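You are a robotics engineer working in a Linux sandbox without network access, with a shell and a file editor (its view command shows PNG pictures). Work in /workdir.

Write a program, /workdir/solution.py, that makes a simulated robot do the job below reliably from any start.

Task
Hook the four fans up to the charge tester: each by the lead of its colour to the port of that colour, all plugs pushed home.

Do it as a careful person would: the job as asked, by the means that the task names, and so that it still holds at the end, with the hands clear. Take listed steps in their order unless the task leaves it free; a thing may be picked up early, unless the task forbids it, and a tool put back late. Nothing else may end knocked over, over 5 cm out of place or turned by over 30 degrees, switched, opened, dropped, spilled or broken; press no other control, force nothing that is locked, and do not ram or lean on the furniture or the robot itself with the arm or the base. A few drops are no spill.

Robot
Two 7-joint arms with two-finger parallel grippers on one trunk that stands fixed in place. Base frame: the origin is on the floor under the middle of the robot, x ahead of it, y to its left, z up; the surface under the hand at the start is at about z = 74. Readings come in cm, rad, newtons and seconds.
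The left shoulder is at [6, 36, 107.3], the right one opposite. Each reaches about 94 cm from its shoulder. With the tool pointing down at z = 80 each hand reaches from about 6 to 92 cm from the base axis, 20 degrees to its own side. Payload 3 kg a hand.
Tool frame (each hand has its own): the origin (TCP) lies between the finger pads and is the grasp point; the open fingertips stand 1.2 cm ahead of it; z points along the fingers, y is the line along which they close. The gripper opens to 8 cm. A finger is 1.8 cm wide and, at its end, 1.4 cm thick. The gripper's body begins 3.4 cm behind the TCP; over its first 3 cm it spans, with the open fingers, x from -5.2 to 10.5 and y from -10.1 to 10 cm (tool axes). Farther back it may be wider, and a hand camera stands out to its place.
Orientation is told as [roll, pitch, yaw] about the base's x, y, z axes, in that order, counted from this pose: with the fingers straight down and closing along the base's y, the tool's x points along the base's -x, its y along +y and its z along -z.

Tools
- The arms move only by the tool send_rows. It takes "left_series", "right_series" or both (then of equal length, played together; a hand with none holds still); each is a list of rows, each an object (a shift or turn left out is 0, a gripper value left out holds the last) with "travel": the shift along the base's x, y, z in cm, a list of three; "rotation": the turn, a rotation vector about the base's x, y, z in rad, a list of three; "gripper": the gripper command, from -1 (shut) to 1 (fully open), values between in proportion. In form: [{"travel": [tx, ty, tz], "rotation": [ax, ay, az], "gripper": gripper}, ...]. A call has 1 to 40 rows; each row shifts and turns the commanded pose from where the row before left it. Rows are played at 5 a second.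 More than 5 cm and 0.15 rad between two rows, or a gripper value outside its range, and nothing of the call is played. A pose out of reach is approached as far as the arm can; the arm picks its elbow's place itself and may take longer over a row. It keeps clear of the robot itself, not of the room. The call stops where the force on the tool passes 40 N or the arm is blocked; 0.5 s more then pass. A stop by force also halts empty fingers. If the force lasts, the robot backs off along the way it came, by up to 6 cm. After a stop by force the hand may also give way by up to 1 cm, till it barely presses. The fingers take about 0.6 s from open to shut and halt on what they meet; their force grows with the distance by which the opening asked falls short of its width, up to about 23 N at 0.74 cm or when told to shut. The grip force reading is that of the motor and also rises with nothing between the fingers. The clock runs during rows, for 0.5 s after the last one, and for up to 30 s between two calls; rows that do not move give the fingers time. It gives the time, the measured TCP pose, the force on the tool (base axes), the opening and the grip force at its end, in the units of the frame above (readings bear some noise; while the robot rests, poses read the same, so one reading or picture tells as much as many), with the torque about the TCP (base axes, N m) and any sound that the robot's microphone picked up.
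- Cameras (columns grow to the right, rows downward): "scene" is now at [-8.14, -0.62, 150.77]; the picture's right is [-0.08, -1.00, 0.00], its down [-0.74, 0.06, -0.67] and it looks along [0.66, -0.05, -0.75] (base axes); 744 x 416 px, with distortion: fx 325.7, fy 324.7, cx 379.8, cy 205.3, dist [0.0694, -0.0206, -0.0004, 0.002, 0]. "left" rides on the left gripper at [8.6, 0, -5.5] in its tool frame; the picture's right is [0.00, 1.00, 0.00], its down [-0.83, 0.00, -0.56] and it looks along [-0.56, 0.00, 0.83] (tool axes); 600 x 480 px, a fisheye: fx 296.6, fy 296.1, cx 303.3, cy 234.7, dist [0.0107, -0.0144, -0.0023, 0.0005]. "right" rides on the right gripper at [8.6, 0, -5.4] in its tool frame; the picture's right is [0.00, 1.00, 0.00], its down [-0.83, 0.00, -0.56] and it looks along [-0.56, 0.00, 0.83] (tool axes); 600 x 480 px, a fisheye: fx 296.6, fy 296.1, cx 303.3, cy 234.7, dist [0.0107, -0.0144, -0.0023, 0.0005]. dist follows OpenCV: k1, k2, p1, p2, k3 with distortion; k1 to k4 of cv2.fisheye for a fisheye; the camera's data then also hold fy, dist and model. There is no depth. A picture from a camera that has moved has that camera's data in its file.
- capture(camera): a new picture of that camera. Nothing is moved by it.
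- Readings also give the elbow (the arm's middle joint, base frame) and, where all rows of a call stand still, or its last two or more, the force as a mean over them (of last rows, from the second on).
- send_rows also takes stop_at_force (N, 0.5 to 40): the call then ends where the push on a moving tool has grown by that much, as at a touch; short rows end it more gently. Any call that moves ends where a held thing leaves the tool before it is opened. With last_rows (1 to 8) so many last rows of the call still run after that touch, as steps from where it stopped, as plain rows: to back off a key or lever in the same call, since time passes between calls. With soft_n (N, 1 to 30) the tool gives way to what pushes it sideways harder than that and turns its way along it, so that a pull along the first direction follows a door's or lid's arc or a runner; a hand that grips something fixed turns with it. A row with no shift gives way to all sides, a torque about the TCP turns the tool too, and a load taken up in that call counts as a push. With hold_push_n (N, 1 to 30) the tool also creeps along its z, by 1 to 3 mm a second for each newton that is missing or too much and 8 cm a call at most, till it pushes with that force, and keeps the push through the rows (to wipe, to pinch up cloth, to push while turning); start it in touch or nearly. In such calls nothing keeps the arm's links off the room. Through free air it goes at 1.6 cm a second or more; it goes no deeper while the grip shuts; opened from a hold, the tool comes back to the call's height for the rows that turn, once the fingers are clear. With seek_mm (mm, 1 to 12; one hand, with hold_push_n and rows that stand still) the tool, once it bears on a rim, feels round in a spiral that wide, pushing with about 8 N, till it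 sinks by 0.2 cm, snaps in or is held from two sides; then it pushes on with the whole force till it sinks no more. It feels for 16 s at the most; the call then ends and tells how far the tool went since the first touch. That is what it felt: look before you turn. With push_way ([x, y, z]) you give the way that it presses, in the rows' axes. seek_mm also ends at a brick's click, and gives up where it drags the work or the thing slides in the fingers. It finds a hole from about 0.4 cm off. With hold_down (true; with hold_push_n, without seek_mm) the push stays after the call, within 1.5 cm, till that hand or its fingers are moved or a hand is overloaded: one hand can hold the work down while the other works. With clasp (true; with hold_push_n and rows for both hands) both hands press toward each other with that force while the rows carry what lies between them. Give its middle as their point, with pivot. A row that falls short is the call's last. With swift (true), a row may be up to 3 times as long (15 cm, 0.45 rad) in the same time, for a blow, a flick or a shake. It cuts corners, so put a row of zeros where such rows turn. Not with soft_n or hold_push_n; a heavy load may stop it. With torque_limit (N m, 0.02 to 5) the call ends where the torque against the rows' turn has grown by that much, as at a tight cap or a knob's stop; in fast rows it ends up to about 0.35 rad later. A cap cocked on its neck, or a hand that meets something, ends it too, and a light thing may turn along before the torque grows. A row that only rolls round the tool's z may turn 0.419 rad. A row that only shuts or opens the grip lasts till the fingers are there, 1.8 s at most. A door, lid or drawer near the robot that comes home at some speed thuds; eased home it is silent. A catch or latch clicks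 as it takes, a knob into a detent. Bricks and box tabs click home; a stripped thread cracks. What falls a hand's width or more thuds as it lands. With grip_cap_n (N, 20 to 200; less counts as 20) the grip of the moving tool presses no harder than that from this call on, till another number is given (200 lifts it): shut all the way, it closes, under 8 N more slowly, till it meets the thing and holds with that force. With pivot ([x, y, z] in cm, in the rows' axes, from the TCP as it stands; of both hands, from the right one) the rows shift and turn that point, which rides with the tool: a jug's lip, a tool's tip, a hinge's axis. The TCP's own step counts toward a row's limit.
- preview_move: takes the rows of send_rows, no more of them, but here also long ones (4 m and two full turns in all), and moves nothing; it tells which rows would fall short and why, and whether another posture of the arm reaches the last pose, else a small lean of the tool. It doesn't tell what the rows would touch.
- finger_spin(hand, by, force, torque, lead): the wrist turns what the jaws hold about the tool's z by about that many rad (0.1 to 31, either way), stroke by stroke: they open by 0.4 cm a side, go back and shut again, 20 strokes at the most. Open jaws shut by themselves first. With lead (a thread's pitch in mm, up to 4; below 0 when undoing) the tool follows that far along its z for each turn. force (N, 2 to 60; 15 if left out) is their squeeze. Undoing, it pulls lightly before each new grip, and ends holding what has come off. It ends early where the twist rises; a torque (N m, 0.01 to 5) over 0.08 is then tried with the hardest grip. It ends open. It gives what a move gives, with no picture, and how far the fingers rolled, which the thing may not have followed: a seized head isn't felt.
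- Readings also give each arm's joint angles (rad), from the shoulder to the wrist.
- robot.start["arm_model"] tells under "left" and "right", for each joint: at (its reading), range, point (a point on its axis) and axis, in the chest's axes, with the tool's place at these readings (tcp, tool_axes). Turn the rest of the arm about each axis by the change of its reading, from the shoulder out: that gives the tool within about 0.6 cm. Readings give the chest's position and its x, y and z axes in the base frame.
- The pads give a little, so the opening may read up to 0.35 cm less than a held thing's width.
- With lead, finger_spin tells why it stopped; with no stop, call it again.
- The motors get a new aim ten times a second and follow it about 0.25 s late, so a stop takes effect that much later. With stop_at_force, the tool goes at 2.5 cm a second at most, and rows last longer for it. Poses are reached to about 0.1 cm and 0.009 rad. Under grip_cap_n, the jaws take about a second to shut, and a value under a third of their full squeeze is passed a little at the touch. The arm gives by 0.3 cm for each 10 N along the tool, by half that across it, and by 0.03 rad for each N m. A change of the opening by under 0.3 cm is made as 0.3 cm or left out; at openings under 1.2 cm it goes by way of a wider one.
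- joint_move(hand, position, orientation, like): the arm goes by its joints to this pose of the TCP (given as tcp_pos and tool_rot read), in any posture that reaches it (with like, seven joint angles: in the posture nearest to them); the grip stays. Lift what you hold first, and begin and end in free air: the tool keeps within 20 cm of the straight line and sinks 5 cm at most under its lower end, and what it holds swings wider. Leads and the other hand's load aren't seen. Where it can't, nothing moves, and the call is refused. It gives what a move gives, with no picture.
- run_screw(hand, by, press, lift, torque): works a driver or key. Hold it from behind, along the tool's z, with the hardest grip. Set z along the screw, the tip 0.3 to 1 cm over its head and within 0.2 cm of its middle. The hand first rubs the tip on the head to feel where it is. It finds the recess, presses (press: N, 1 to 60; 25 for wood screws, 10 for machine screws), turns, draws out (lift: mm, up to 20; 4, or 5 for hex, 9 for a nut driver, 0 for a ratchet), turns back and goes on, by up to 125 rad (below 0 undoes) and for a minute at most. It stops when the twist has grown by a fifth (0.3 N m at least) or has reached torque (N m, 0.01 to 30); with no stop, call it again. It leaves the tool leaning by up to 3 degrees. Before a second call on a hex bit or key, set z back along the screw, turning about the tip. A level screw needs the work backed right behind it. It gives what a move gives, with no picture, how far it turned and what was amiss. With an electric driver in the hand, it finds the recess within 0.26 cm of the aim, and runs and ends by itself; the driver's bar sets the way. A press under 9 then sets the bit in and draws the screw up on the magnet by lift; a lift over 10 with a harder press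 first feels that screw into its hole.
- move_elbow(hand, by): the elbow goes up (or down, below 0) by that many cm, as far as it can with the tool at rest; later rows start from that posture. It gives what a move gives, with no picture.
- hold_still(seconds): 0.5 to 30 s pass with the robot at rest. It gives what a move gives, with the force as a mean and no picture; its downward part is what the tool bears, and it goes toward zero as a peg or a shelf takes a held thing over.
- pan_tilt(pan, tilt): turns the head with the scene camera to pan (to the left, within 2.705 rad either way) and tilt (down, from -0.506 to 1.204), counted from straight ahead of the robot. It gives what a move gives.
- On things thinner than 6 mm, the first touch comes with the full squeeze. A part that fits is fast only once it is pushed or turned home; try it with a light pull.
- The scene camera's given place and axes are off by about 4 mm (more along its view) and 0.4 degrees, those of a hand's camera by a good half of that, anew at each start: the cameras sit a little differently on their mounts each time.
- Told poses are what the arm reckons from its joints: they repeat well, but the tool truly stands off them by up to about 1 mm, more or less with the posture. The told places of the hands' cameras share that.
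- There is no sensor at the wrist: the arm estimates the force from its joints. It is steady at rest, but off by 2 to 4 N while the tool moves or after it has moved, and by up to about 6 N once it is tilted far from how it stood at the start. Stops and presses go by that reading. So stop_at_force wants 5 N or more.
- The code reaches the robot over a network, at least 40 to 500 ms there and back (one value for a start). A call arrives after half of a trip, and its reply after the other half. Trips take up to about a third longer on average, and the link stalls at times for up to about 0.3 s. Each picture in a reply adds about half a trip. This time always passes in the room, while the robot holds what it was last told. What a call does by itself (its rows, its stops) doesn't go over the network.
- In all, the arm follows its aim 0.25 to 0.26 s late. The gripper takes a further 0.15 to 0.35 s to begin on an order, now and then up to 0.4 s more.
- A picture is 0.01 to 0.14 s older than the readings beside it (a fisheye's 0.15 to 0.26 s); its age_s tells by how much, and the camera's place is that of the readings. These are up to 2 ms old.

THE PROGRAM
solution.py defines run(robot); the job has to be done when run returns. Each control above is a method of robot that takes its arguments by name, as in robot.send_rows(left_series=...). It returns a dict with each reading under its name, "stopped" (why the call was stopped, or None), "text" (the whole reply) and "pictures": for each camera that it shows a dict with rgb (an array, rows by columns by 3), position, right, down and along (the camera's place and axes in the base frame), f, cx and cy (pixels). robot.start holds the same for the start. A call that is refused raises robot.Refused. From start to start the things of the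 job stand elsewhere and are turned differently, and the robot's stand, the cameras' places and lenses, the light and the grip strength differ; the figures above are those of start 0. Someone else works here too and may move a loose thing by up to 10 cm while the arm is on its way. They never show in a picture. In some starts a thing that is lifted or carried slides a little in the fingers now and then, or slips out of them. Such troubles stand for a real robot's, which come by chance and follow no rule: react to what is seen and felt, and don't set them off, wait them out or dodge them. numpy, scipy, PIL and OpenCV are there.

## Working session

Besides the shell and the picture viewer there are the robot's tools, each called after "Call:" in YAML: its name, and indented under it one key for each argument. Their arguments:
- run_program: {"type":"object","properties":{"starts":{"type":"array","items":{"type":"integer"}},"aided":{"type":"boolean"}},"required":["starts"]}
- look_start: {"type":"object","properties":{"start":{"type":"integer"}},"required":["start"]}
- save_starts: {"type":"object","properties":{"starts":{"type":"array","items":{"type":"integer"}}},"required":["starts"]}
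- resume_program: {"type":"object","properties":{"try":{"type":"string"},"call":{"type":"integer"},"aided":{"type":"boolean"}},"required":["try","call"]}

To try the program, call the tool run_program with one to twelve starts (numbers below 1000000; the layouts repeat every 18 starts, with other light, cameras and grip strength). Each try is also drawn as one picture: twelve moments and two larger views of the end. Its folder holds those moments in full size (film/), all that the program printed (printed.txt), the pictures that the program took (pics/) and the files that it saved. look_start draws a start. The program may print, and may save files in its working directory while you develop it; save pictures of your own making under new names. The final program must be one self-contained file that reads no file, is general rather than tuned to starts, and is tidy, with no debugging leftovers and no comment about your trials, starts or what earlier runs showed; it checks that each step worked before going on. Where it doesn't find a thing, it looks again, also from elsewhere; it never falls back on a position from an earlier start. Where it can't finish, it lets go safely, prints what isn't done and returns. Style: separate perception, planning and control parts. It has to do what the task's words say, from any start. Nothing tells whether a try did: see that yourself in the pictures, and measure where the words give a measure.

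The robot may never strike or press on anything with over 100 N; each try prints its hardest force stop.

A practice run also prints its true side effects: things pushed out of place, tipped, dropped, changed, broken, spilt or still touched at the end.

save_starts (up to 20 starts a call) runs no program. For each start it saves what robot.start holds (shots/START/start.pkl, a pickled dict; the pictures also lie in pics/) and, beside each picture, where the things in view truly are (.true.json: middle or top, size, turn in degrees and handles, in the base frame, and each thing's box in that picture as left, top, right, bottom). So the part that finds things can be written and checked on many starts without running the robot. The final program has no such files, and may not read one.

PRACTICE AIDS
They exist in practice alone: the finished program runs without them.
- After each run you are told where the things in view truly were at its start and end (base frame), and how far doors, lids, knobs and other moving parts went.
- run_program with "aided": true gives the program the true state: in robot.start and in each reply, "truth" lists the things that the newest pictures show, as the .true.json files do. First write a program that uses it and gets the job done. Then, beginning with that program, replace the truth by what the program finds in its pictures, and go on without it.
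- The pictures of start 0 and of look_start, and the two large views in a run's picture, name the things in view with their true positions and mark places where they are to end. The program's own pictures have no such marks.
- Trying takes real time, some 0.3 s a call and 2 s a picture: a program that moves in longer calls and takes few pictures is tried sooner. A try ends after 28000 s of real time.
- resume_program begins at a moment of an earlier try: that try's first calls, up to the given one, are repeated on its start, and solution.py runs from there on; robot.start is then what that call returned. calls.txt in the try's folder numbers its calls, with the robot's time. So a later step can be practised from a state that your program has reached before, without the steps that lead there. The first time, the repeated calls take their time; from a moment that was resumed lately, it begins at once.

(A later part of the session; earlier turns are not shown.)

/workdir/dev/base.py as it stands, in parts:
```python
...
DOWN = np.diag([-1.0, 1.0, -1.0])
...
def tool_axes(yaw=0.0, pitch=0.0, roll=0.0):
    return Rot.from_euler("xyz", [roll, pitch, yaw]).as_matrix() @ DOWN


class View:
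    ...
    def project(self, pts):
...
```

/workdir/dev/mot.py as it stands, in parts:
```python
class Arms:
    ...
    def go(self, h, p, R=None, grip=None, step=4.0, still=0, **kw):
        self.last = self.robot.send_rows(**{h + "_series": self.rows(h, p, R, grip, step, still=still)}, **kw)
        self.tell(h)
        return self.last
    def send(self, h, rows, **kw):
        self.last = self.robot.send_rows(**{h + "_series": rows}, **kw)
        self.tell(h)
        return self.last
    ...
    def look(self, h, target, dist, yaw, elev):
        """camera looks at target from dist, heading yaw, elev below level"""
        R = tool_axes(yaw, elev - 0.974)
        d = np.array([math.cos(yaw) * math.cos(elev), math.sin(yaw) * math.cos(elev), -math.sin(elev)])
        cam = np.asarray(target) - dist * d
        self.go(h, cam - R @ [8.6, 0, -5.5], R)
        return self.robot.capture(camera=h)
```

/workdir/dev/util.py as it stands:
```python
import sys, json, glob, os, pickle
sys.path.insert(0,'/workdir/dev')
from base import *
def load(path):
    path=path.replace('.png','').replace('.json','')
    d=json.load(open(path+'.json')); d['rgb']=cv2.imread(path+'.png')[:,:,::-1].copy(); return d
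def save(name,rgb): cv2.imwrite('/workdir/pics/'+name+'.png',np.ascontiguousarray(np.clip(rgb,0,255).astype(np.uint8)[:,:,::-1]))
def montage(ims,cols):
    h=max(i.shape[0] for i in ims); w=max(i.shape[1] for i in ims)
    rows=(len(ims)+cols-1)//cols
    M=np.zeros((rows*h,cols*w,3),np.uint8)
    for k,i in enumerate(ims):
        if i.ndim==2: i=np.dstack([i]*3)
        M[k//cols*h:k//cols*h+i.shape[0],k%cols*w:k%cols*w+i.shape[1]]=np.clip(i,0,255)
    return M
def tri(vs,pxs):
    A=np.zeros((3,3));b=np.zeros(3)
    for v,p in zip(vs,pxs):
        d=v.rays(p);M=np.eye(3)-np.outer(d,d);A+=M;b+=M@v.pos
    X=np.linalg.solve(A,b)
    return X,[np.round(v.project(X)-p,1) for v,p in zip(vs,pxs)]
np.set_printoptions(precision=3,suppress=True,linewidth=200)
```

```bash
cd /workdir; cat > dev/e1.py <<'EOF'

def run(robot):
    a = Arms(robot)
    a.go("left", [45, 35, 108], DOWN)
    print(a.last["text"])
    h = "right"
    a.look(h, [69, -7.5, 76], 25, 0, 0.8)
    a.look(h, [69, -7.5, 76], 18, 0, 0.55)
    a.go(h, [62, -12, 79], DOWN); robot.capture(camera=h)
    a.go(h, [62, -2, 79], DOWN); robot.capture(camera=h)
    a.go(h, [55, -10, 85], DOWN)
    a.look(h, [70, -32, 76], 25, 0, 0.8)
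    a.go(h, [64, -27, 79], DOWN); robot.capture(camera=h)
    a.go(h, [64, -38, 79], DOWN); robot.capture(camera=h)
    a.go(h, [52, -38, 88], tool_axes(-1.5))
    a.go(h, [51.1, -38, 81], tool_axes(-1.5)); robot.capture(camera=h)
    a.go(h, [51.1, -44, 79], tool_axes(-1.5)); robot.capture(camera=h)
    a.go(h, [45, -35, 100], DOWN)
    h = "left"
    a.go(h, [39.2, 12, 90], tool_axes(-1.45))
    a.go(h, [39.4, 7.5, 77], tool_axes(-1.45)); robot.capture(camera=h)
    a.go(h, [44, 13, 77], tool_axes(-1.45)); r = robot.capture(camera=h)
    print(r["text"], r.keys())
    a.go(h, [44, 13, 90], tool_axes(0))
    a.look(h, [70, 19, 76], 25, 0, 0.8)
    a.go(h, [64, 13, 79], DOWN); robot.capture(camera=h)
EOF
cat dev/base.py dev/mot.py dev/e1.py > solution.py
```

```text
(no output)
```

Call:
run_program:
  starts: [0]

```text
start 0: the program ran to its end; ended at 35 s after 32 calls; force stops 0; side effects: none; picture: runs/002_start0/film.png
truly, at the start (base frame, cm): pink lead middle [57.3, -20.5, 74.3]; wide pink plug middle [63.2, 4.4, 74.6], turned -14.0 degrees; narrow pink plug middle [51.5, -45.3, 74.5], turned 164.0 degrees; green lead middle [42.8, -19.5, 74.2]; wide green plug middle [39.7, 5.9, 74.5], turned 7.0 degrees; narrow green plug middle [45.8, -44.8, 74.5], turned -173.0 degrees; yellow lead middle [61.2, 3.4, 74.2]; wide yellow plug middle [66.9, -21.5, 74.5], turned -167.0 degrees; narrow yellow plug middle [55.5, 28.2, 74.5], turned 13.0 degrees; blue lead middle [47.8, -13.0, 74.2]; wide blue plug middle [51.1, -38.4, 74.5], turned -175.0 degrees; narrow blue plug middle [44.1, 12.2, 74.5], turned 8.0 degrees
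truly, at the end (base frame, cm): pink lead middle [57.3, -20.5, 74.3]; wide pink plug middle [63.2, 4.4, 74.6], turned -14.0 degrees; narrow pink plug middle [51.5, -45.3, 74.5], turned 164.0 degrees; green lead middle [42.8, -19.5, 74.2]; wide green plug middle [39.7, 5.9, 74.5], turned 7.0 degrees; narrow green plug middle [45.8, -44.8, 74.5], turned -173.0 degrees; yellow lead middle [61.2, 3.4, 74.2]; wide yellow plug middle [66.9, -21.5, 74.5], turned -167.0 degrees; narrow yellow plug middle [55.5, 28.2, 74.5], turned 13.0 degrees; blue lead middle [47.8, -13.0, 74.2]; wide blue plug middle [51.1, -38.4, 74.5], turned -175.0 degrees; narrow blue plug middle [44.1, 12.2, 74.5], turned 8.0 degrees
0.2, -0.9]
right_torque: [-0.05, -0.23, -0.04]
right_opening: 8.0
right_grasp_force: 0.0
right_joint angles: [0.129, -0.332, 0.147, 2.391, 0.054, 1.08, 0.241]
right_elbow: [3.3, -35.1, 139.8]
left joints allow a turn about the tool's z of: [4.538, -2.967]
chest position: [0.02, -0.02, 107.31]
chest axes: [[1.0, 0.0, -0.0002], [0.0, 1.0, 0.0001], [0.0002, -0.0001, 1.0]]
head pan, tilt: [-0.075, 0.843]
4.3 right [60.96, -7.43, 90.09] [-0.002, -0.169, 0.003] F [-2.4, -0.8, 0.7] T [0.11, -0.32, 0.08] 8.0 0.1 None []
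5.7 right [63.8, -7.57, 83.93] [0.003, -0.426, -0.005] F [-1.6, -0.1, -0.6] T [-0.12, -0.24, 0.09] 8.0 0.0 None []
7.2 right [61.97, -11.94, 79.01] [0.002, 0.0, 0.002] F [-0.4, -0.4, -0.9] T [0.12, 0.01, 0.04] 8.0 0.0 None []
8.6 right [61.98, -2.09, 79.0] [-0.002, 0.0, 0.0] F [-1.6, -0.5, -0.7] T [-0.03, -0.12, 0.15] 8.0 0.0 None []
10.2 right [54.96, -10.0, 85.01] [0.004, -0.005, 0.002] F [-1.5, 0.8, -0.1] T [-0.05, -0.13, 0.06] 8.0 0.0 None []
12.0 right [62.0, -32.04, 90.01] [-0.002, -0.171, 0.0] F [-1.5, -0.1, -0.6] T [0.04, -0.19, 0.05] 8.0 0.1 None []
13.6 right [63.95, -26.99, 78.96] [-0.004, -0.002, -0.002] F [-1.5, -0.4, -1.7] T [-0.09, -0.2, 0.18] 8.0 0.0 None []
15.0 right [64.14, -37.96, 79.01] [0.007, 0.002, 0.0] F [-0.8, 2.6, 0.0] T [-0.21, -0.11, -0.09] 8.0 0.0 None []
18.0 right [52.04, -38.01, 88.01] [-0.003, -0.002, -1.501] F [0.6, 1.1, -0.6] T [0.0, 0.12, 0.0] 8.0 0.1 None []
19.0 right [51.03, -37.92, 81.0] [-0.003, -0.002, -1.498] F [0.7, -0.4, 0.3] T [0.05, 0.07, 0.14] 8.0 0.1 None []
20.2 right [51.17, -44.05, 79.05] [-0.003, 0.0, -1.498] F [-3.2, -0.7, 0.4] T [-0.15, -0.23, 0.08] 8.0 0.0 None []
23.2 right [44.96, -35.08, 99.91] [0.004, 0.005, 0.0] F [-1.8, -0.4, -1.4] T [0.09, -0.16, -0.02] 8.0 0.0 None []
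26.1 left [39.19, 11.96, 89.97] [0.0, 0.0, -1.452] F [0.7, 1.6, -0.6] T [-0.15, 0.02, -0.06] 8.0 0.1 None []
27.6 left [39.41, 7.55, 76.97] [-0.002, 0.002, -1.45] F [-0.4, -0.3, 0.7] T [0.23, -0.11, -0.02] 8.0 0.1 None []
28.7 left [43.97, 13.0, 77.02] [-0.003, -0.002, -1.452] F [-1.9, 0.1, 0.0] T [-0.07, -0.28, -0.02] 8.0 0.0 None []
taken dict_keys(['stopped', 'text', 'taken', 'pictures'])
31.7 left [43.96, 13.02, 90.03] [0.005, 0.0, 0.007] F [0.4, 0.4, 0.2] T [-0.09, -0.2, -0.2] 8.0 0.0 None []
33.5 left [62.04, 18.99, 90.03] [0.002, -0.171, -0.006] F [-1.0, -0.2, 1.4] T [0.16, -0.23, -0.23] 8.0 0.0 None []
35.1 left [64.02, 13.07, 78.89] [-0.002, 0.004, 0.005] F [0.1, 0.2, 0.9] T [0.03, -0.15, -0.06] 8.0 0.1 None []
```

```bash
cd /workdir; ls runs/002_start0 runs/002_start0/pics; head -30 runs/002_start0/printed.txt; cat runs/002_start0/calls.txt | cut -c1-150 | head; cd dev; python3 -c "
from util import *
fs=sorted(glob.glob('../runs/002_start0/pics/*.png'))
fs=[f for f in fs if '/000_' not in f]
print(fs)
save('a',montage([load(f)['rgb'] for f in fs[:6]],3))
save('b',montage([load(f)['rgb'] for f in fs[7:]],3))
"
```

```text
runs/002_start0:
calls.txt
film
film.png
pics
printed.txt
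solution.py

runs/002_start0/pics:
000_left.json
000_left.png
000_right.json
000_right.png
000_scene.json
000_scene.png
003_right.json
003_right.png
006_right.json
006_right.png
008_right.json
008_right.png
010_right.json
010_right.png
014_right.json
014_right.png
016_right.json
016_right.png
018_right.json
018_right.png
022_right.json
022_right.png
024_right.json
024_right.png
029_left.json
029_left.png
032_left.json
032_left.png
035_left.json
035_left.png
038_left.json
038_left.png
2.2 left [44.94, 35.0, 107.92] [-0.002, -0.003, -0.002] F [1.4, -0.2, 1.0] T [-0.01, -0.05, -0.12] 8.0 0.1 None []
time: 2.2
left_tcp_pos: [44.94, 35.0, 107.92]
left_tool_rot: [-0.002, -0.003, -0.002]
left_wrist_force: [1.4, -0.2, 1.0]
left_torque: [-0.01, -0.05, -0.12]
left_opening: 8.0
left_grasp_force: 0.1
left_joint angles: [0.073, -0.497, -0.044, 2.548, -0.021, 1.087, 0.042]
left_elbow: [-1.82, 36.9, 139.0]
right_tcp_pos: [48.37, -23.57, 108.23]
right_tool_rot: [0.0, 0.0, 0.0]
right_wrist_force: [-1.9, 0.2, -0.9]
right_torque: [-0.05, -0.23, -0.04]
right_opening: 8.0
right_grasp_force: 0.0
right_joint angles: [0.129, -0.332, 0.147, 2.391, 0.054, 1.08, 0.241]
right_elbow: [3.3, -35.1, 139.8]
left joints allow a turn about the tool's z of: [4.538, -2.967]
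chest position: [0.02, -0.02, 107.31]
chest axes: [[1.0, 0.0, -0.0002], [0.0, 1.0, 0.0001], [0.0002, -0.0001, 1.0]]
head pan, tilt: [-0.075, 0.843]
4.3 right [60.96, -7.43, 90.09] [-0.002, -0.169, 0.003] F [-2.4, -0.8, 0.7] T [0.11, -0.32, 0.08] 8.0 0.1 None []
5.7 right [63.8, -7.57, 83.93] [0.003, -0.426, -0.005] F [-1.6, -0.1, -0.6] T [-0.12, -0.24, 0.09] 8.0 0.0 None []
7.2 right [61.97, -11.94, 79.01] [0.002, 0.0, 0.002] F [-0.4, -0.4, -0.9] T [0.12, 0.01, 0.04] 8.0 0.0 None []
8.6 right [61.98, -2.09, 79.0] [-0.002, 0.0, 0.0] F [-1.6, -0.5, -0.7] T [-0.03, -0.12, 0.15] 8.0 0.0 None []
10.2 right [54.96, -10.0, 85.01] [0.004, -0.005, 0.002] F [-1.5, 0.8, -0.1] T [-0.05, -0.13, 0.06] 8.0 0.0 None []
12.0 right [62.0, -32.04, 90.01] [-0.002, -0.171, 0.0] F [-1.5, -0.1, -0.6] T [0.04, -0.19, 0.05] 8.0 0.1 None []
13.6 right [63.95, -26.99, 78.96] [-0.004, -0.002, -0.002] F [-1.5, -0.4, -1.7] T [-0.09, -0.2, 0.18] 8.0 0.0 None []
15.0 right [64.14, -37.96, 79.01] [0.007, 0.002, 0.0] F [-0.8, 2.6, 0.0] T [-0.21, -0.11, -0.09] 8.0 0.0 None []
1 2.2 s send_rows
2 4.3 s send_rows
3 4.4 s capture
4 5.7 s send_rows
5 5.8 s capture
6 7.2 s send_rows
7 7.4 s capture
8 8.6 s send_rows
9 8.7 s capture
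10 10.2 s send_rows
['../runs/002_start0/pics/003_right.png', '../runs/002_start0/pics/006_right.png', '../runs/002_start0/pics/008_right.png', '../runs/002_start0/pics/010_right.png', '../runs/002_start0/pics/014_right.png', '../runs/002_start0/pics/016_right.png', '../runs/002_start0/pics/018_right.png', '../runs/002_start0/pics/022_right.png', '../runs/002_start0/pics/024_right.png', '../runs/002_start0/pics/029_left.png', '../runs/002_start0/pics/032_left.png', '../runs/002_start0/pics/035_left.png', '../runs/002_start0/pics/038_left.png']
```

View /workdir/pics/a.png

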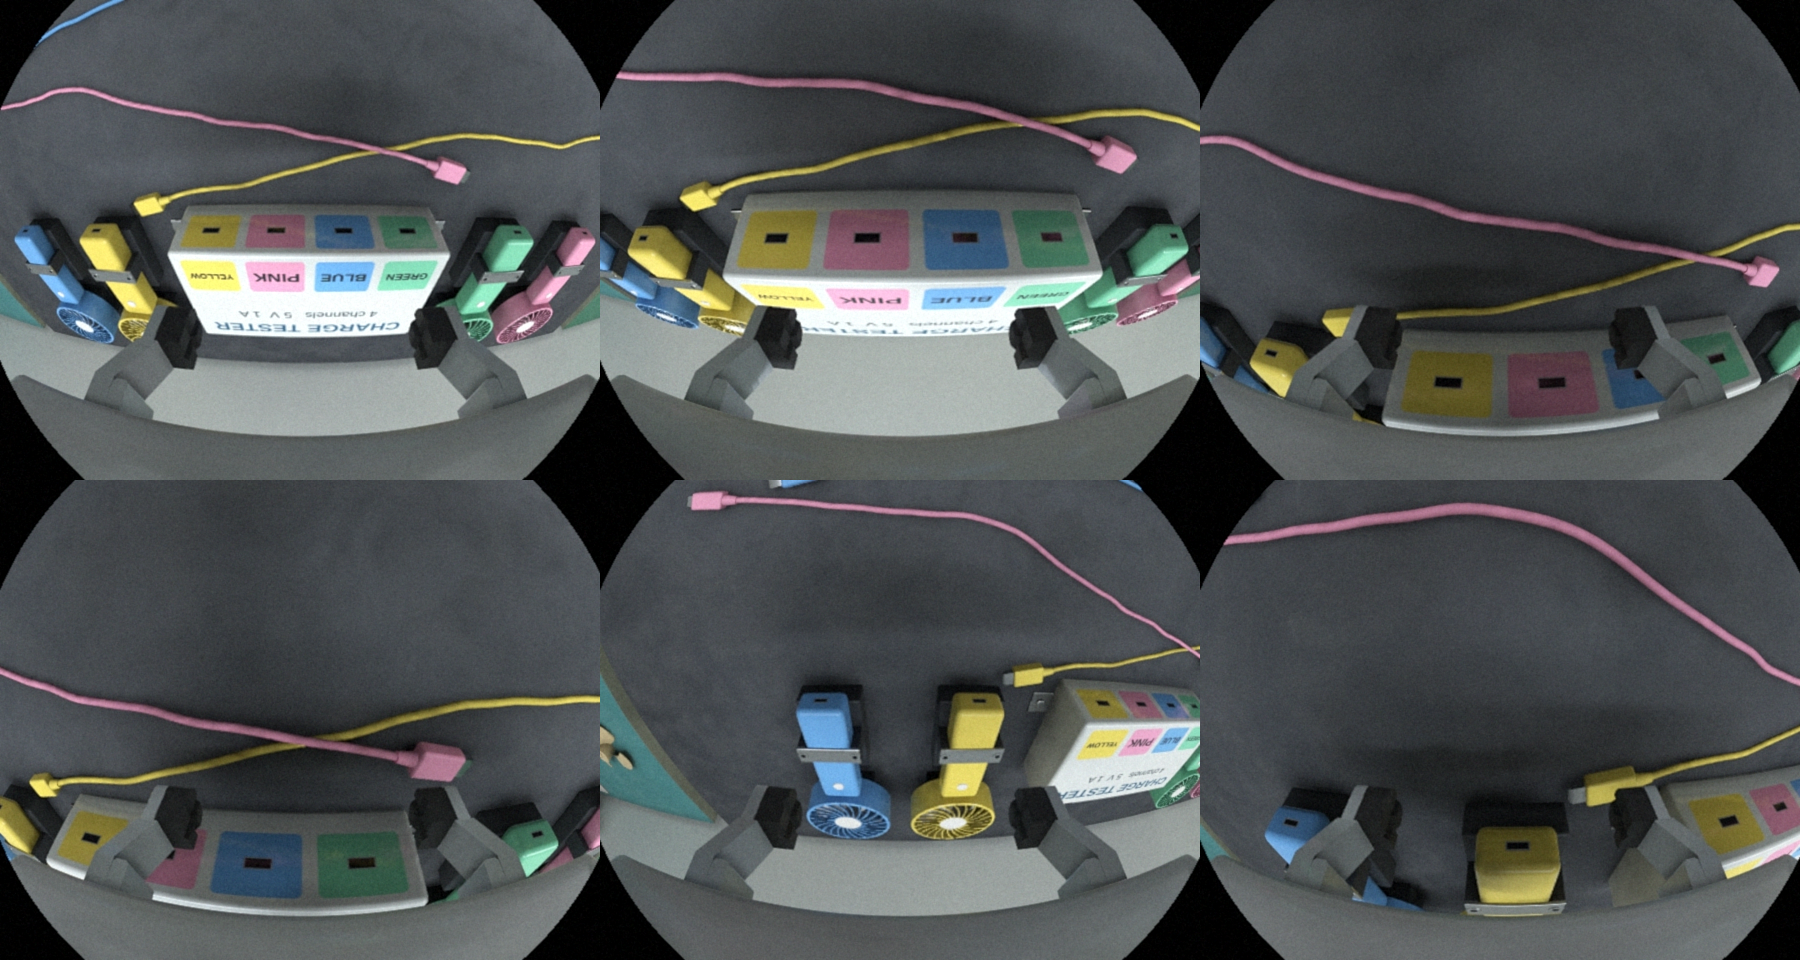

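View /workdir/pics/b.png

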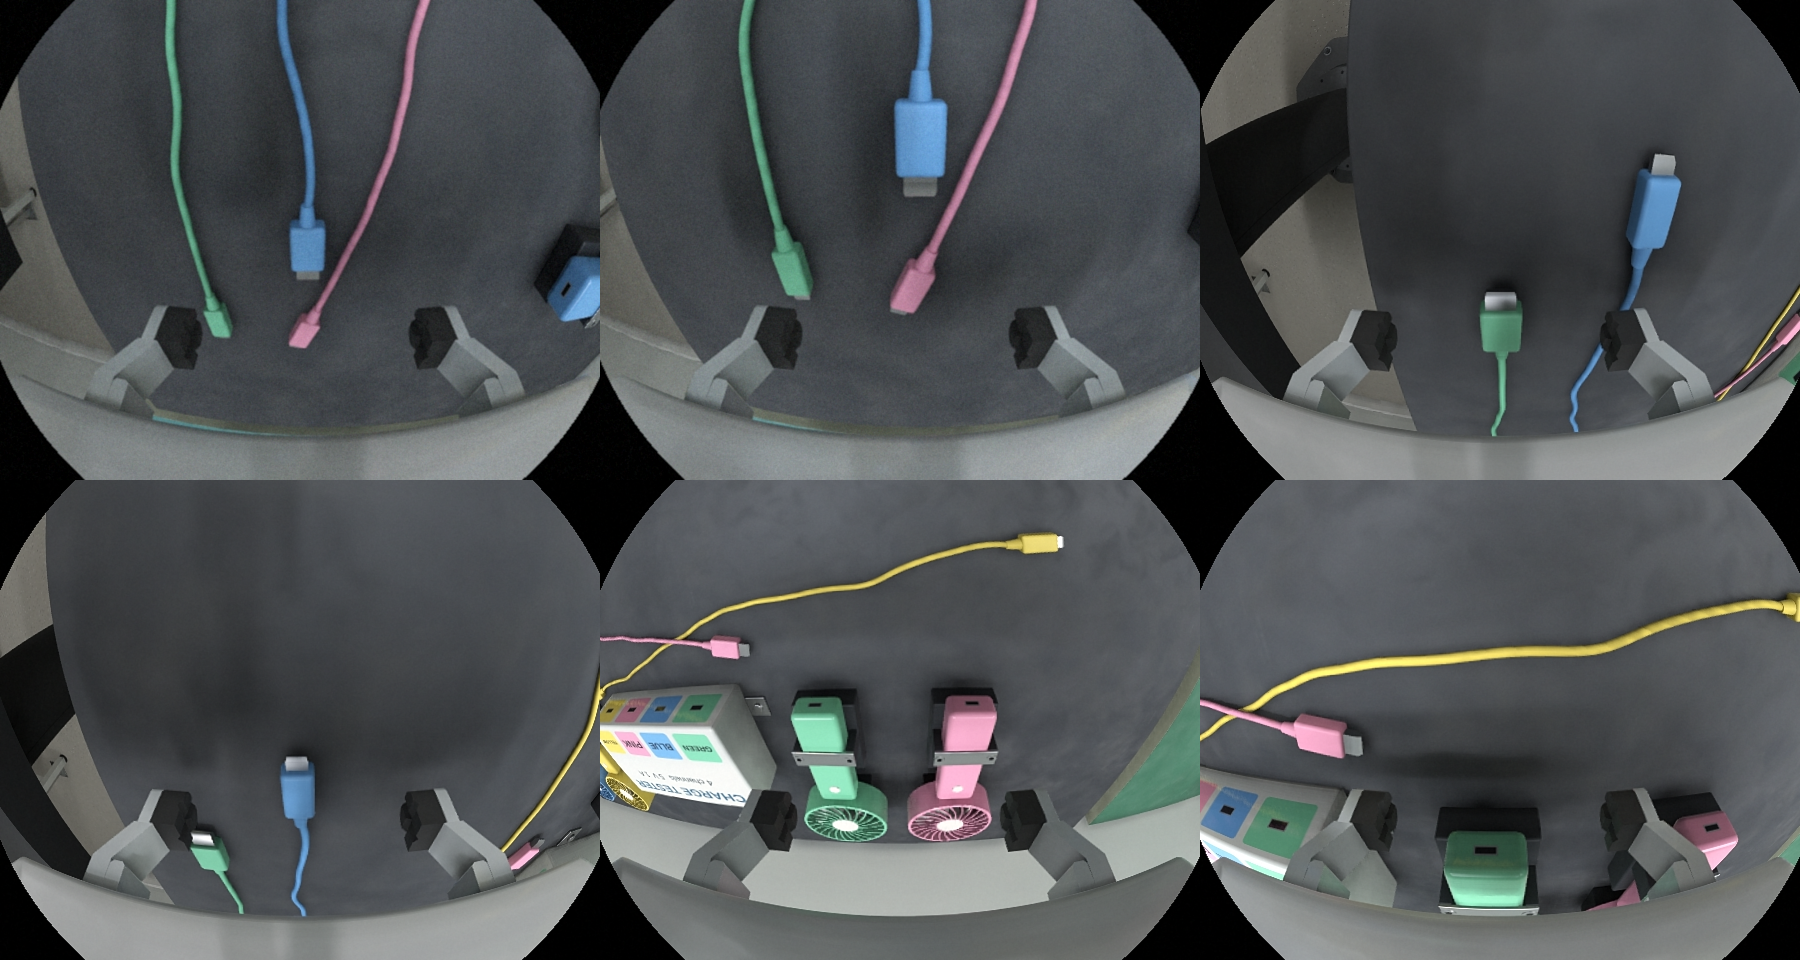

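```bash
cd /workdir/dev; python3 -c "
from util import *
P='../runs/002_start0/pics/'
V={n:View(load(P+n)) for n in ['003_right','006_right','008_right','010_right','014_right','016_right','018_right','035_left','038_left','029_left','032_left','024_right']}
def t(n,*a):
    print(n,tri([V[k] for k in a[::2]],[np.array(p,float) for p in a[1::2]]))
t('py','003_right',(211,230),'006_right',(176,237),'008_right',(248,382),'010_right',(90,358))
t('pp','003_right',(276,230),'006_right',(267,237),'008_right',(351,382))
t('pb','003_right',(343,230),'006_right',(364,237),'010_right',(258,383))
t('pg','003_right',(407,230),'006_right',(451,237),'010_right',(361,383))
t('fy','003_right',(96,229),'014_right',(379,220),'016_right',(318,365),'008_right',(71,353))
t('fb','003_right',(25,230),'014_right',(221,220),'016_right',(91,342))
t('fg','003_right',(514,232),'035_left',(214,224),'038_left',(285,370))
t('fp','003_right',(585,233),'035_left',(374,223),'038_left',(512,347))
def crop(n,u,v,r=50,s=6): return cv2.resize(V[n].rgb[v-r:v+r,u-r:u+r],None,fx=s,fy=s,interpolation=cv2.INTER_CUBIC)[::-1,::-1]
save('a',montage([crop('008_right',248,382),crop('010_right',258,383),crop('016_right',318,375),crop('038_left',285,380),crop('029_left',301,320),crop('032_left',298,310)],3))
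"
```

```text
py (array([ 66.999, -14.639,  77.539]), [array([ 0.3, -0.1]), array([-1.8,  2.1]), array([ 1. , -0.8]), array([ 0.7, -0.9])])
pp (array([67.215, -9.472, 77.355]), [array([0.3, 0.4]), array([-1.4,  1. ]), array([ 0.9, -1.6])])
pb (array([67.03 , -4.266, 77.505]), [array([0.8, 0.2]), array([-0.3,  1.3]), array([-0.8, -1.7])])
pg (array([66.873,  0.848, 77.623]), [array([0.4, 0.2]), array([0.2, 1. ]), array([-1. , -1.4])])
fy (array([ 66.946, -26.33 ,  77.574]), [array([0., 1.]), array([0.9, 0.5]), array([-0.9, -1.6]), array([-0.4, -0.9])])
fb (array([ 66.865, -38.201,  77.653]), [array([0.2, 0.4]), array([0.6, 0.2]), array([-1.3, -1.1])])
fg (array([67.203, 12.168, 77.59 ]), [array([0.2, 1.6]), array([-0.2, -1. ]), array([-0.1, -1.6])])
fp (array([67.103, 24.218, 77.651]), [array([-1. ,  0.9]), array([-1. , -1.2]), array([ 3.5, -0.2])])
```

View /workdir/pics/a.png

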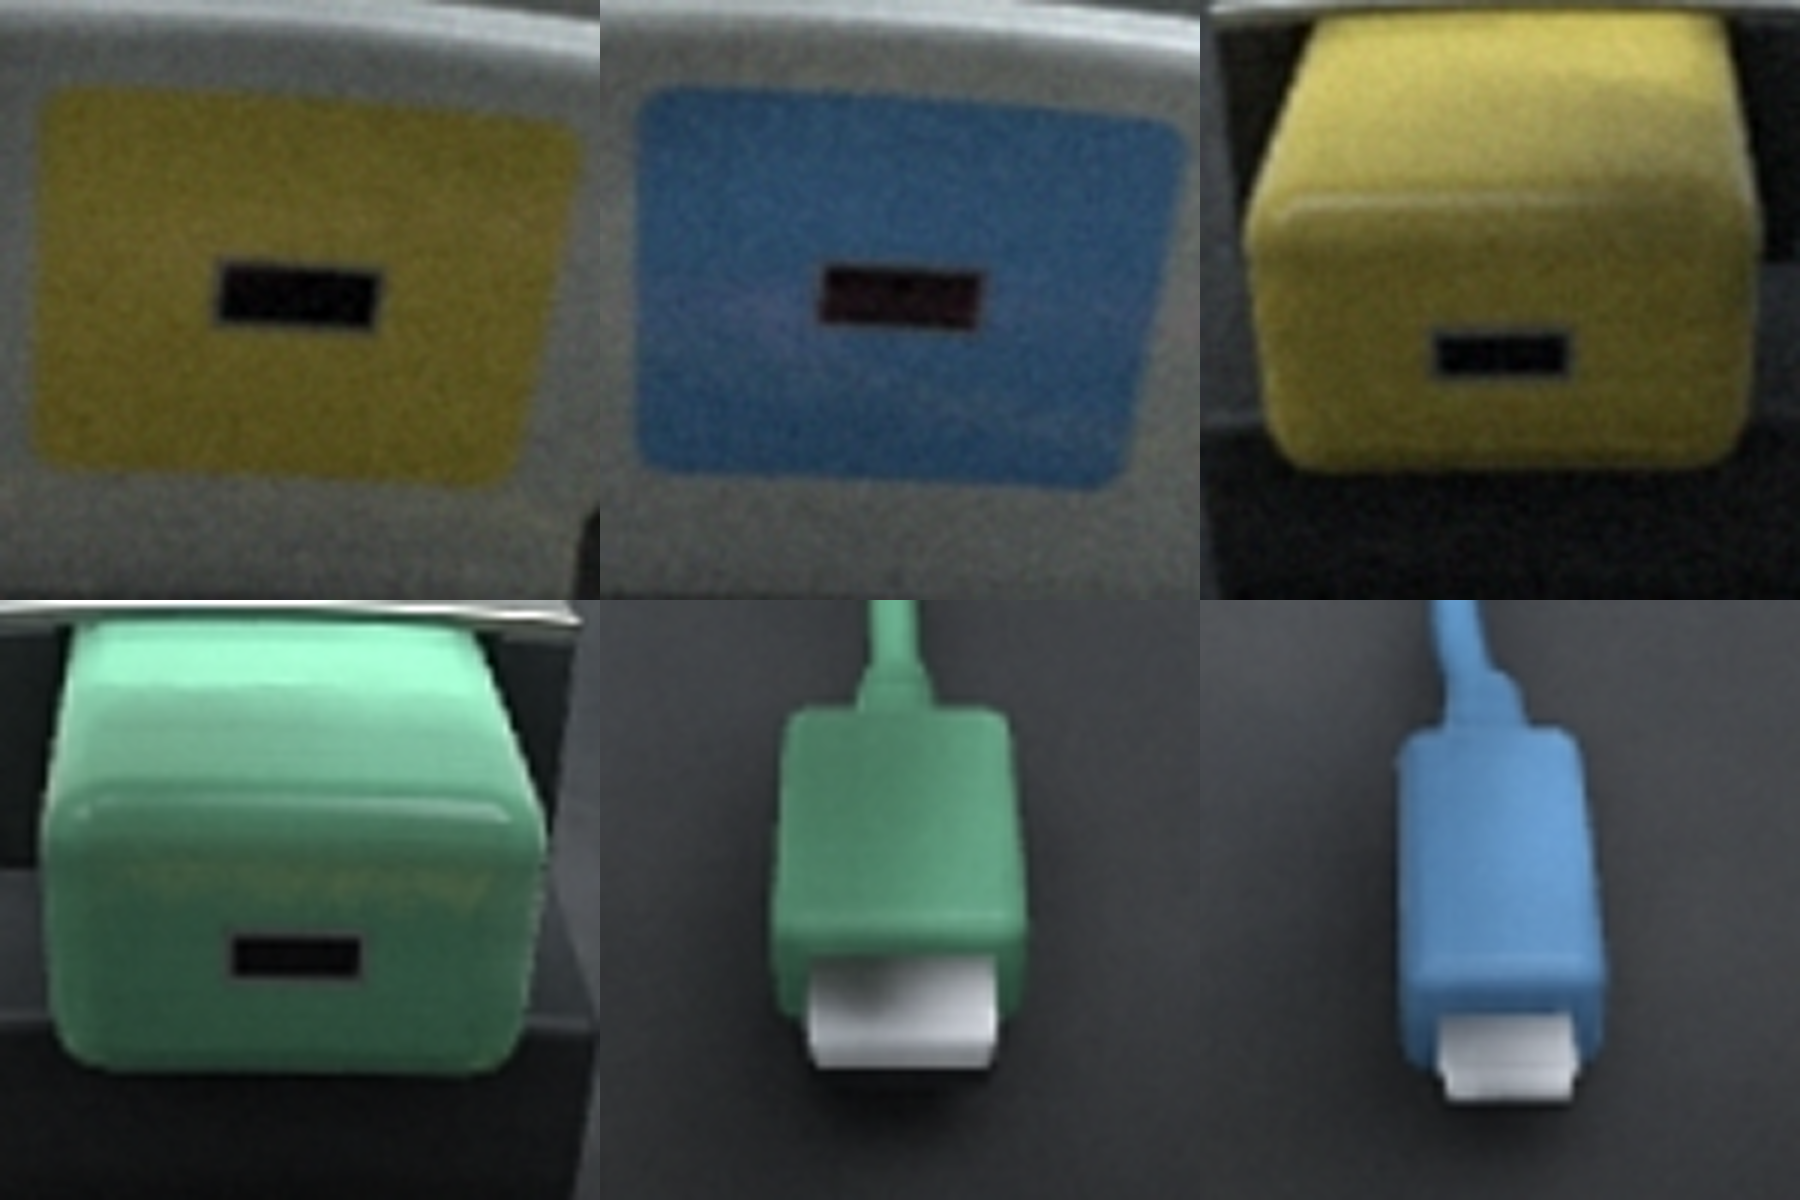

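```bash
cd /workdir/dev; cat >> util.py <<'EOF'
def rect(v,o,eu,ev,ru,rv,res,grid=1.0):
    us=np.arange(ru[0],ru[1],res);vs=np.arange(rv[0],rv[1],res)
    P=np.array(o,float)+us[None,:,None]*np.array(eu,float)+vs[:,None,None]*np.array(ev,float)
    q=v.project(P).astype(np.float32)
    im=cv2.remap(v.rgb,q[...,0],q[...,1],cv2.INTER_CUBIC)
    if grid:
        for a in np.arange(np.ceil(ru[0]/grid)*grid,ru[1],grid):
            for b in np.arange(np.ceil(rv[0]/grid)*grid,rv[1],grid):
                cv2.circle(im,(int(round((a-ru[0])/res)),int(round((b-rv[0])/res))),3 if a==0 and b==0 else 1,(255,0,0),-1)
    return im
EOF
python3 -c "
from util import *
P='../runs/002_start0/pics/'
V={n:View(load(P+n)) for n in ['000_left','000_right','003_right','006_right','008_right','010_right','014_right','016_right','018_right','035_left','038_left','029_left','032_left','024_right']}
def pl(n,c,yaw,z):
    a=np.radians(yaw+90);e=[np.cos(a),np.sin(a),0];f=[np.sin(a),-np.cos(a),0]
    return rect(V[n],[c[0],c[1],z],e,f,(-3.75,3.75),(-2.5,2.5),1/80)
save('a',montage([pl('024_right',(51.1,-38.4),-175,74.9),pl('029_left',(44.1,12.2),8,74.9),pl('029_left',(39.7,5.9),7,74.9),
rect(V['006_right'],[67.05,-7,77.55],[0,-1,0],[0,0,-1],(-12,12),(-8,8),1/25),
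rect(V['016_right'],[66.95,-26.33,77.57],[0,-1,0],[0,0,-1],(-3.75,3.75),(-2.5,2.5),1/80),
rect(V['008_right'],[67.,-14.64,77.55],[0,-1,0],[0,0,-1],(-3.75,3.75),(-2.5,2.5),1/80),
rect(V['000_left'],[67.2,12.17,79.3],[1,0,0],[0,-1,0],(-2,22),(-8,8),1/25),
rect(V['035_left'],[67.2,12.17,79.3],[1,0,0],[0,-1,0],(-2,22),(-8,8),1/25),
rect(V['000_left'],[67.1,24.2,79.3],[1,0,0],[0,-1,0],(-2,22),(-8,8),1/25),
],3))
"
```

```text
(no output)
```

View /workdir/pics/a.png

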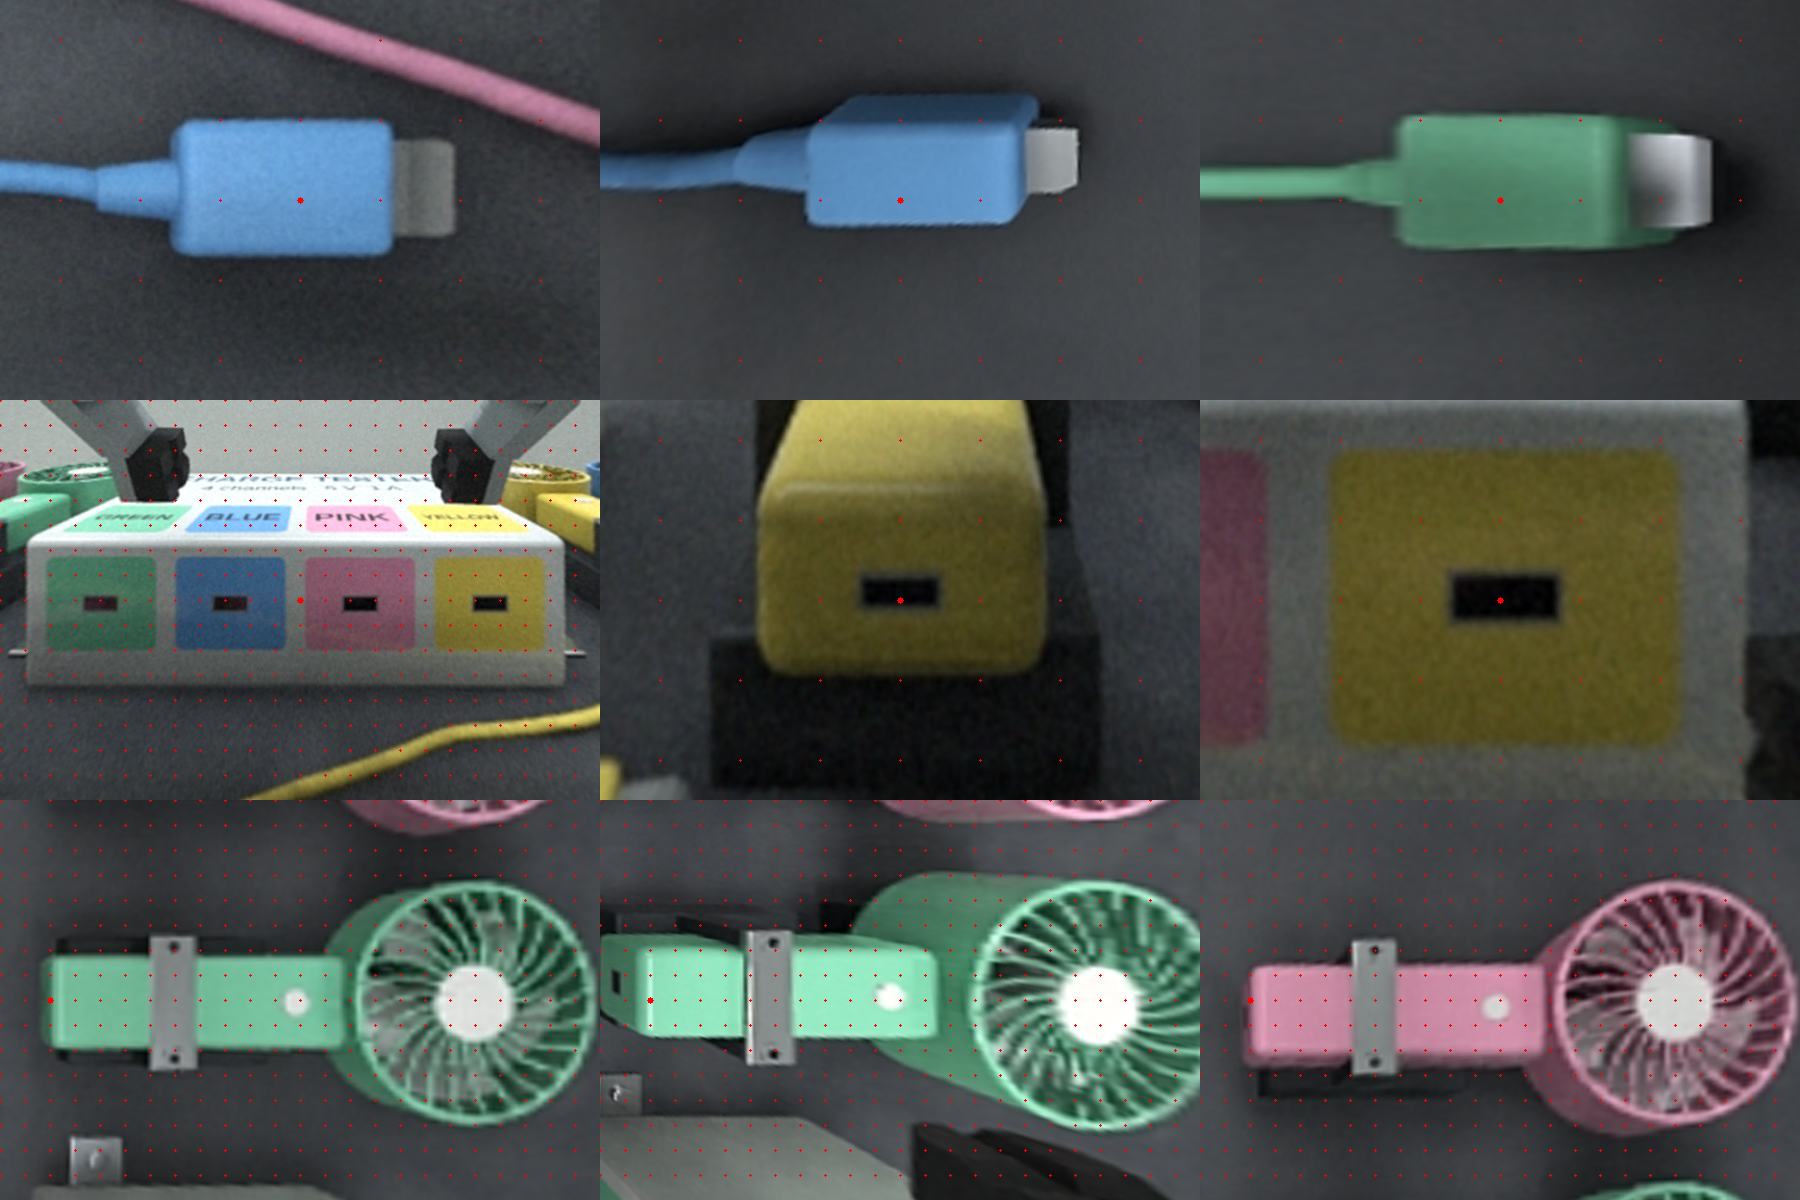

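```bash
cd /workdir; cat > dev/e2.py <<'EOF'

def run(robot):
    a = Arms(robot)
    def cap(c, name="wide pink plug"):
        r = robot.capture(camera=c)
        t = r.get("truth")
        if isinstance(t, dict): t = t.get("things", t)
        print("   ", c, [x for x in t if x["name"] == name] if isinstance(t, list) else t)
    a.go("right", [60, -30, 100], tool_axes(0))
    a.go("right", [58, -27, 84], tool_axes(1.3))
    h = "left"
    yaw = math.radians(76); e = np.array([math.cos(yaw), math.sin(yaw), 0])
    p = np.array([63.2, 4.4, 75.35]) - 0.45 * e
    a.go(h, p + [0, 0, 8], tool_axes(yaw), grip=0.0)
    a.go(h, p + [0, 0, 2], tool_axes(yaw), still=2); cap(h)
    a.go(h, p, tool_axes(yaw), step=0.5, stop_at_force=6); cap(h)
    a.send(h, [{"gripper": -1}]); print(a.last["text"]); cap(h)
    a.go(h, p + [-2, 0, 5], tool_axes(yaw), step=1.5); cap(h)
    a.go(h, [61, -9.47, 78.35], DOWN, step=2, still=2); cap(h); cap("right")
    a.go(h, [63.5, -9.47, 78.35], DOWN, step=1, still=2); cap(h); cap("right")
    a.send(h, [{} for _ in range(10)], hold_push_n=25, seek_mm=4, push_way=[1, 0, 0]); print(a.last["text"])
    cap(h); cap("right"); cap("scene")
EOF
cat dev/base.py dev/mot.py dev/e2.py > solution.py
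```

```text
(no output)
```

Call:
run_program:
  starts: [0]
  aided: true

```text
start 0: the program ran to its end; ended at 38 s after 21 calls; force stops 1, the hardest at 40 N; side effects: none; picture: runs/003_start0/film.png
truly, at the start (base frame, cm): pink lead middle [57.3, -20.5, 74.3]; wide pink plug middle [63.2, 4.4, 74.6], turned -14.0 degrees; narrow pink plug middle [51.5, -45.3, 74.5], turned 164.0 degrees; green lead middle [42.8, -19.5, 74.2]; wide green plug middle [39.7, 5.9, 74.5], turned 7.0 degrees; narrow green plug middle [45.8, -44.8, 74.5], turned -173.0 degrees; yellow lead middle [61.2, 3.4, 74.2]; wide yellow plug middle [66.9, -21.5, 74.5], turned -167.0 degrees; narrow yellow plug middle [55.5, 28.2, 74.5], turned 13.0 degrees; blue lead middle [47.8, -13.0, 74.2]; wide blue plug middle [51.1, -38.4, 74.5], turned -175.0 degrees; narrow blue plug middle [44.1, 12.2, 74.5], turned 8.0 degrees
truly, at the end (base frame, cm): pink lead middle [57.3, -20.5, 74.3]; wide pink plug middle [63.2, 4.4, 74.6], turned -14.0 degrees; narrow pink plug middle [51.5, -45.3, 74.5], turned 164.0 degrees; green lead middle [42.8, -19.5, 74.2]; wide green plug middle [39.7, 5.9, 74.5], turned 7.0 degrees; narrow green plug middle [45.8, -44.8, 74.5], turned -173.0 degrees; yellow lead middle [61.2, 3.4, 74.2]; wide yellow plug middle [66.9, -21.5, 74.5], turned -167.0 degrees; narrow yellow plug middle [55.5, 28.2, 74.5], turned 13.0 degrees; blue lead middle [47.8, -13.0, 74.2]; wide blue plug middle [51.1, -38.4, 74.5], turned -175.0 degrees; narrow blue plug middle [44.1, 12.2, 74.5], turned 8.0 degrees
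3] 0.0 17.6 None []
    left [{'name': 'wide pink plug', 'centre': [63.2, 4.4, 74.6], 'size': [1.7, 1.0, 4.6], 'yaw': -14.0, 'tilt': 88, 'foot_top_z': [74.0, 75.1]}]
16.4 left [61.03, -9.54, 78.34] [0.002, -0.002, 0.003] F [0.0, 0.3, 0.0] T [0.1, -0.07, -0.09] 0.0 17.7 None []
    left [{'name': 'wide pink plug', 'centre': [63.2, 4.4, 74.6], 'size': [1.7, 1.0, 4.6], 'yaw': -14.0, 'tilt': 88, 'foot_top_z': [74.0, 75.1]}]
    right [{'name': 'wide pink plug', 'centre': [63.2, 4.4, 74.6], 'size': [1.7, 1.0, 4.6], 'yaw': -14.0, 'tilt': 88, 'foot_top_z': [74.0, 75.1]}]
18.4 left [63.44, -9.42, 78.37] [0.001, -0.002, -0.005] F [0.3, 0.0, -0.2] T [0.15, -0.16, -0.04] 0.0 18.3 None []
    left [{'name': 'wide pink plug', 'centre': [63.2, 4.4, 74.6], 'size': [1.7, 1.0, 4.6], 'yaw': -14.0, 'tilt': 88, 'foot_top_z': [74.0, 75.1]}]
    right [{'name': 'wide pink plug', 'centre': [63.2, 4.4, 74.6], 'size': [1.7, 1.0, 4.6], 'yaw': -14.0, 'tilt': 88, 'foot_top_z': [74.0, 75.1]}]
37.7 left [66.33, -9.6, 78.82] [-0.021, 0.0, 0.002] F [-8.4, 1.6, 1.1] T [-0.09, -0.15, -0.02] 0.0 18.1 None []
time: 37.7
left_tcp_pos: [66.33, -9.6, 78.82]
left_tool_rot: [-0.021, 0.0, 0.002]
left_wrist_force: [-8.4, 1.6, 1.1]
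left_mean force: [-6.84, 0.93, 1.18]
left_torque: [-0.09, -0.15, -0.02]
left_opening: 0.0
left_grasp_force: 18.1
left_joint angles: [0.506, 1.038, 0.202, 1.208, -0.201, 0.902, 0.735]
left_elbow: [32.59, 19.39, 116.4]
right_tcp_pos: [58.0, -26.96, 83.91]
right_tool_rot: [0.0, -0.002, 1.3]
right_wrist_force: [-2.9, 1.2, 0.3]
right_mean force: [-3.03, 0.97, 1.16]
right_torque: [-0.15, -0.24, 0.18]
right_opening: 8.0
right_grasp_force: 0.1
right_joint angles: [-0.023, 0.347, 0.183, 2.3, -0.126, 0.503, -1.038]
right_elbow: [24.41, -34.9, 134.29]
left joints allow a turn about the tool's z of: [4.712, -1.571]
the left tool went since the first touch: [0.04, -0.12, 0.42]
chest position: [-0.02, -0.01, 107.31]
chest axes: [[1.0, 0.0, 0.0002], [0.0, 1.0, 0.0], [-0.0002, 0.0, 1.0]]
head pan, tilt: [-0.075, 0.843]
stops so far: 1, the hardest at 40 N
    left [{'name': 'wide pink plug', 'centre': [63.2, 4.4, 74.6], 'size': [1.7, 1.0, 4.6], 'yaw': -14.0, 'tilt': 88, 'foot_top_z': [74.0, 75.1]}]
    right [{'name': 'wide pink plug', 'centre': [63.2, 4.4, 74.6], 'size': [1.7, 1.0, 4.6], 'yaw': -14.0, 'tilt': 88, 'foot_top_z': [74.0, 75.1]}]
    scene [{'name': 'wide pink plug', 'centre': [63.2, 4.4, 74.6], 'size': [1.7, 1.0, 4.6], 'yaw': -14.0, 'tilt': 88, 'foot_top_z': [74.0, 75.1]}]
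```

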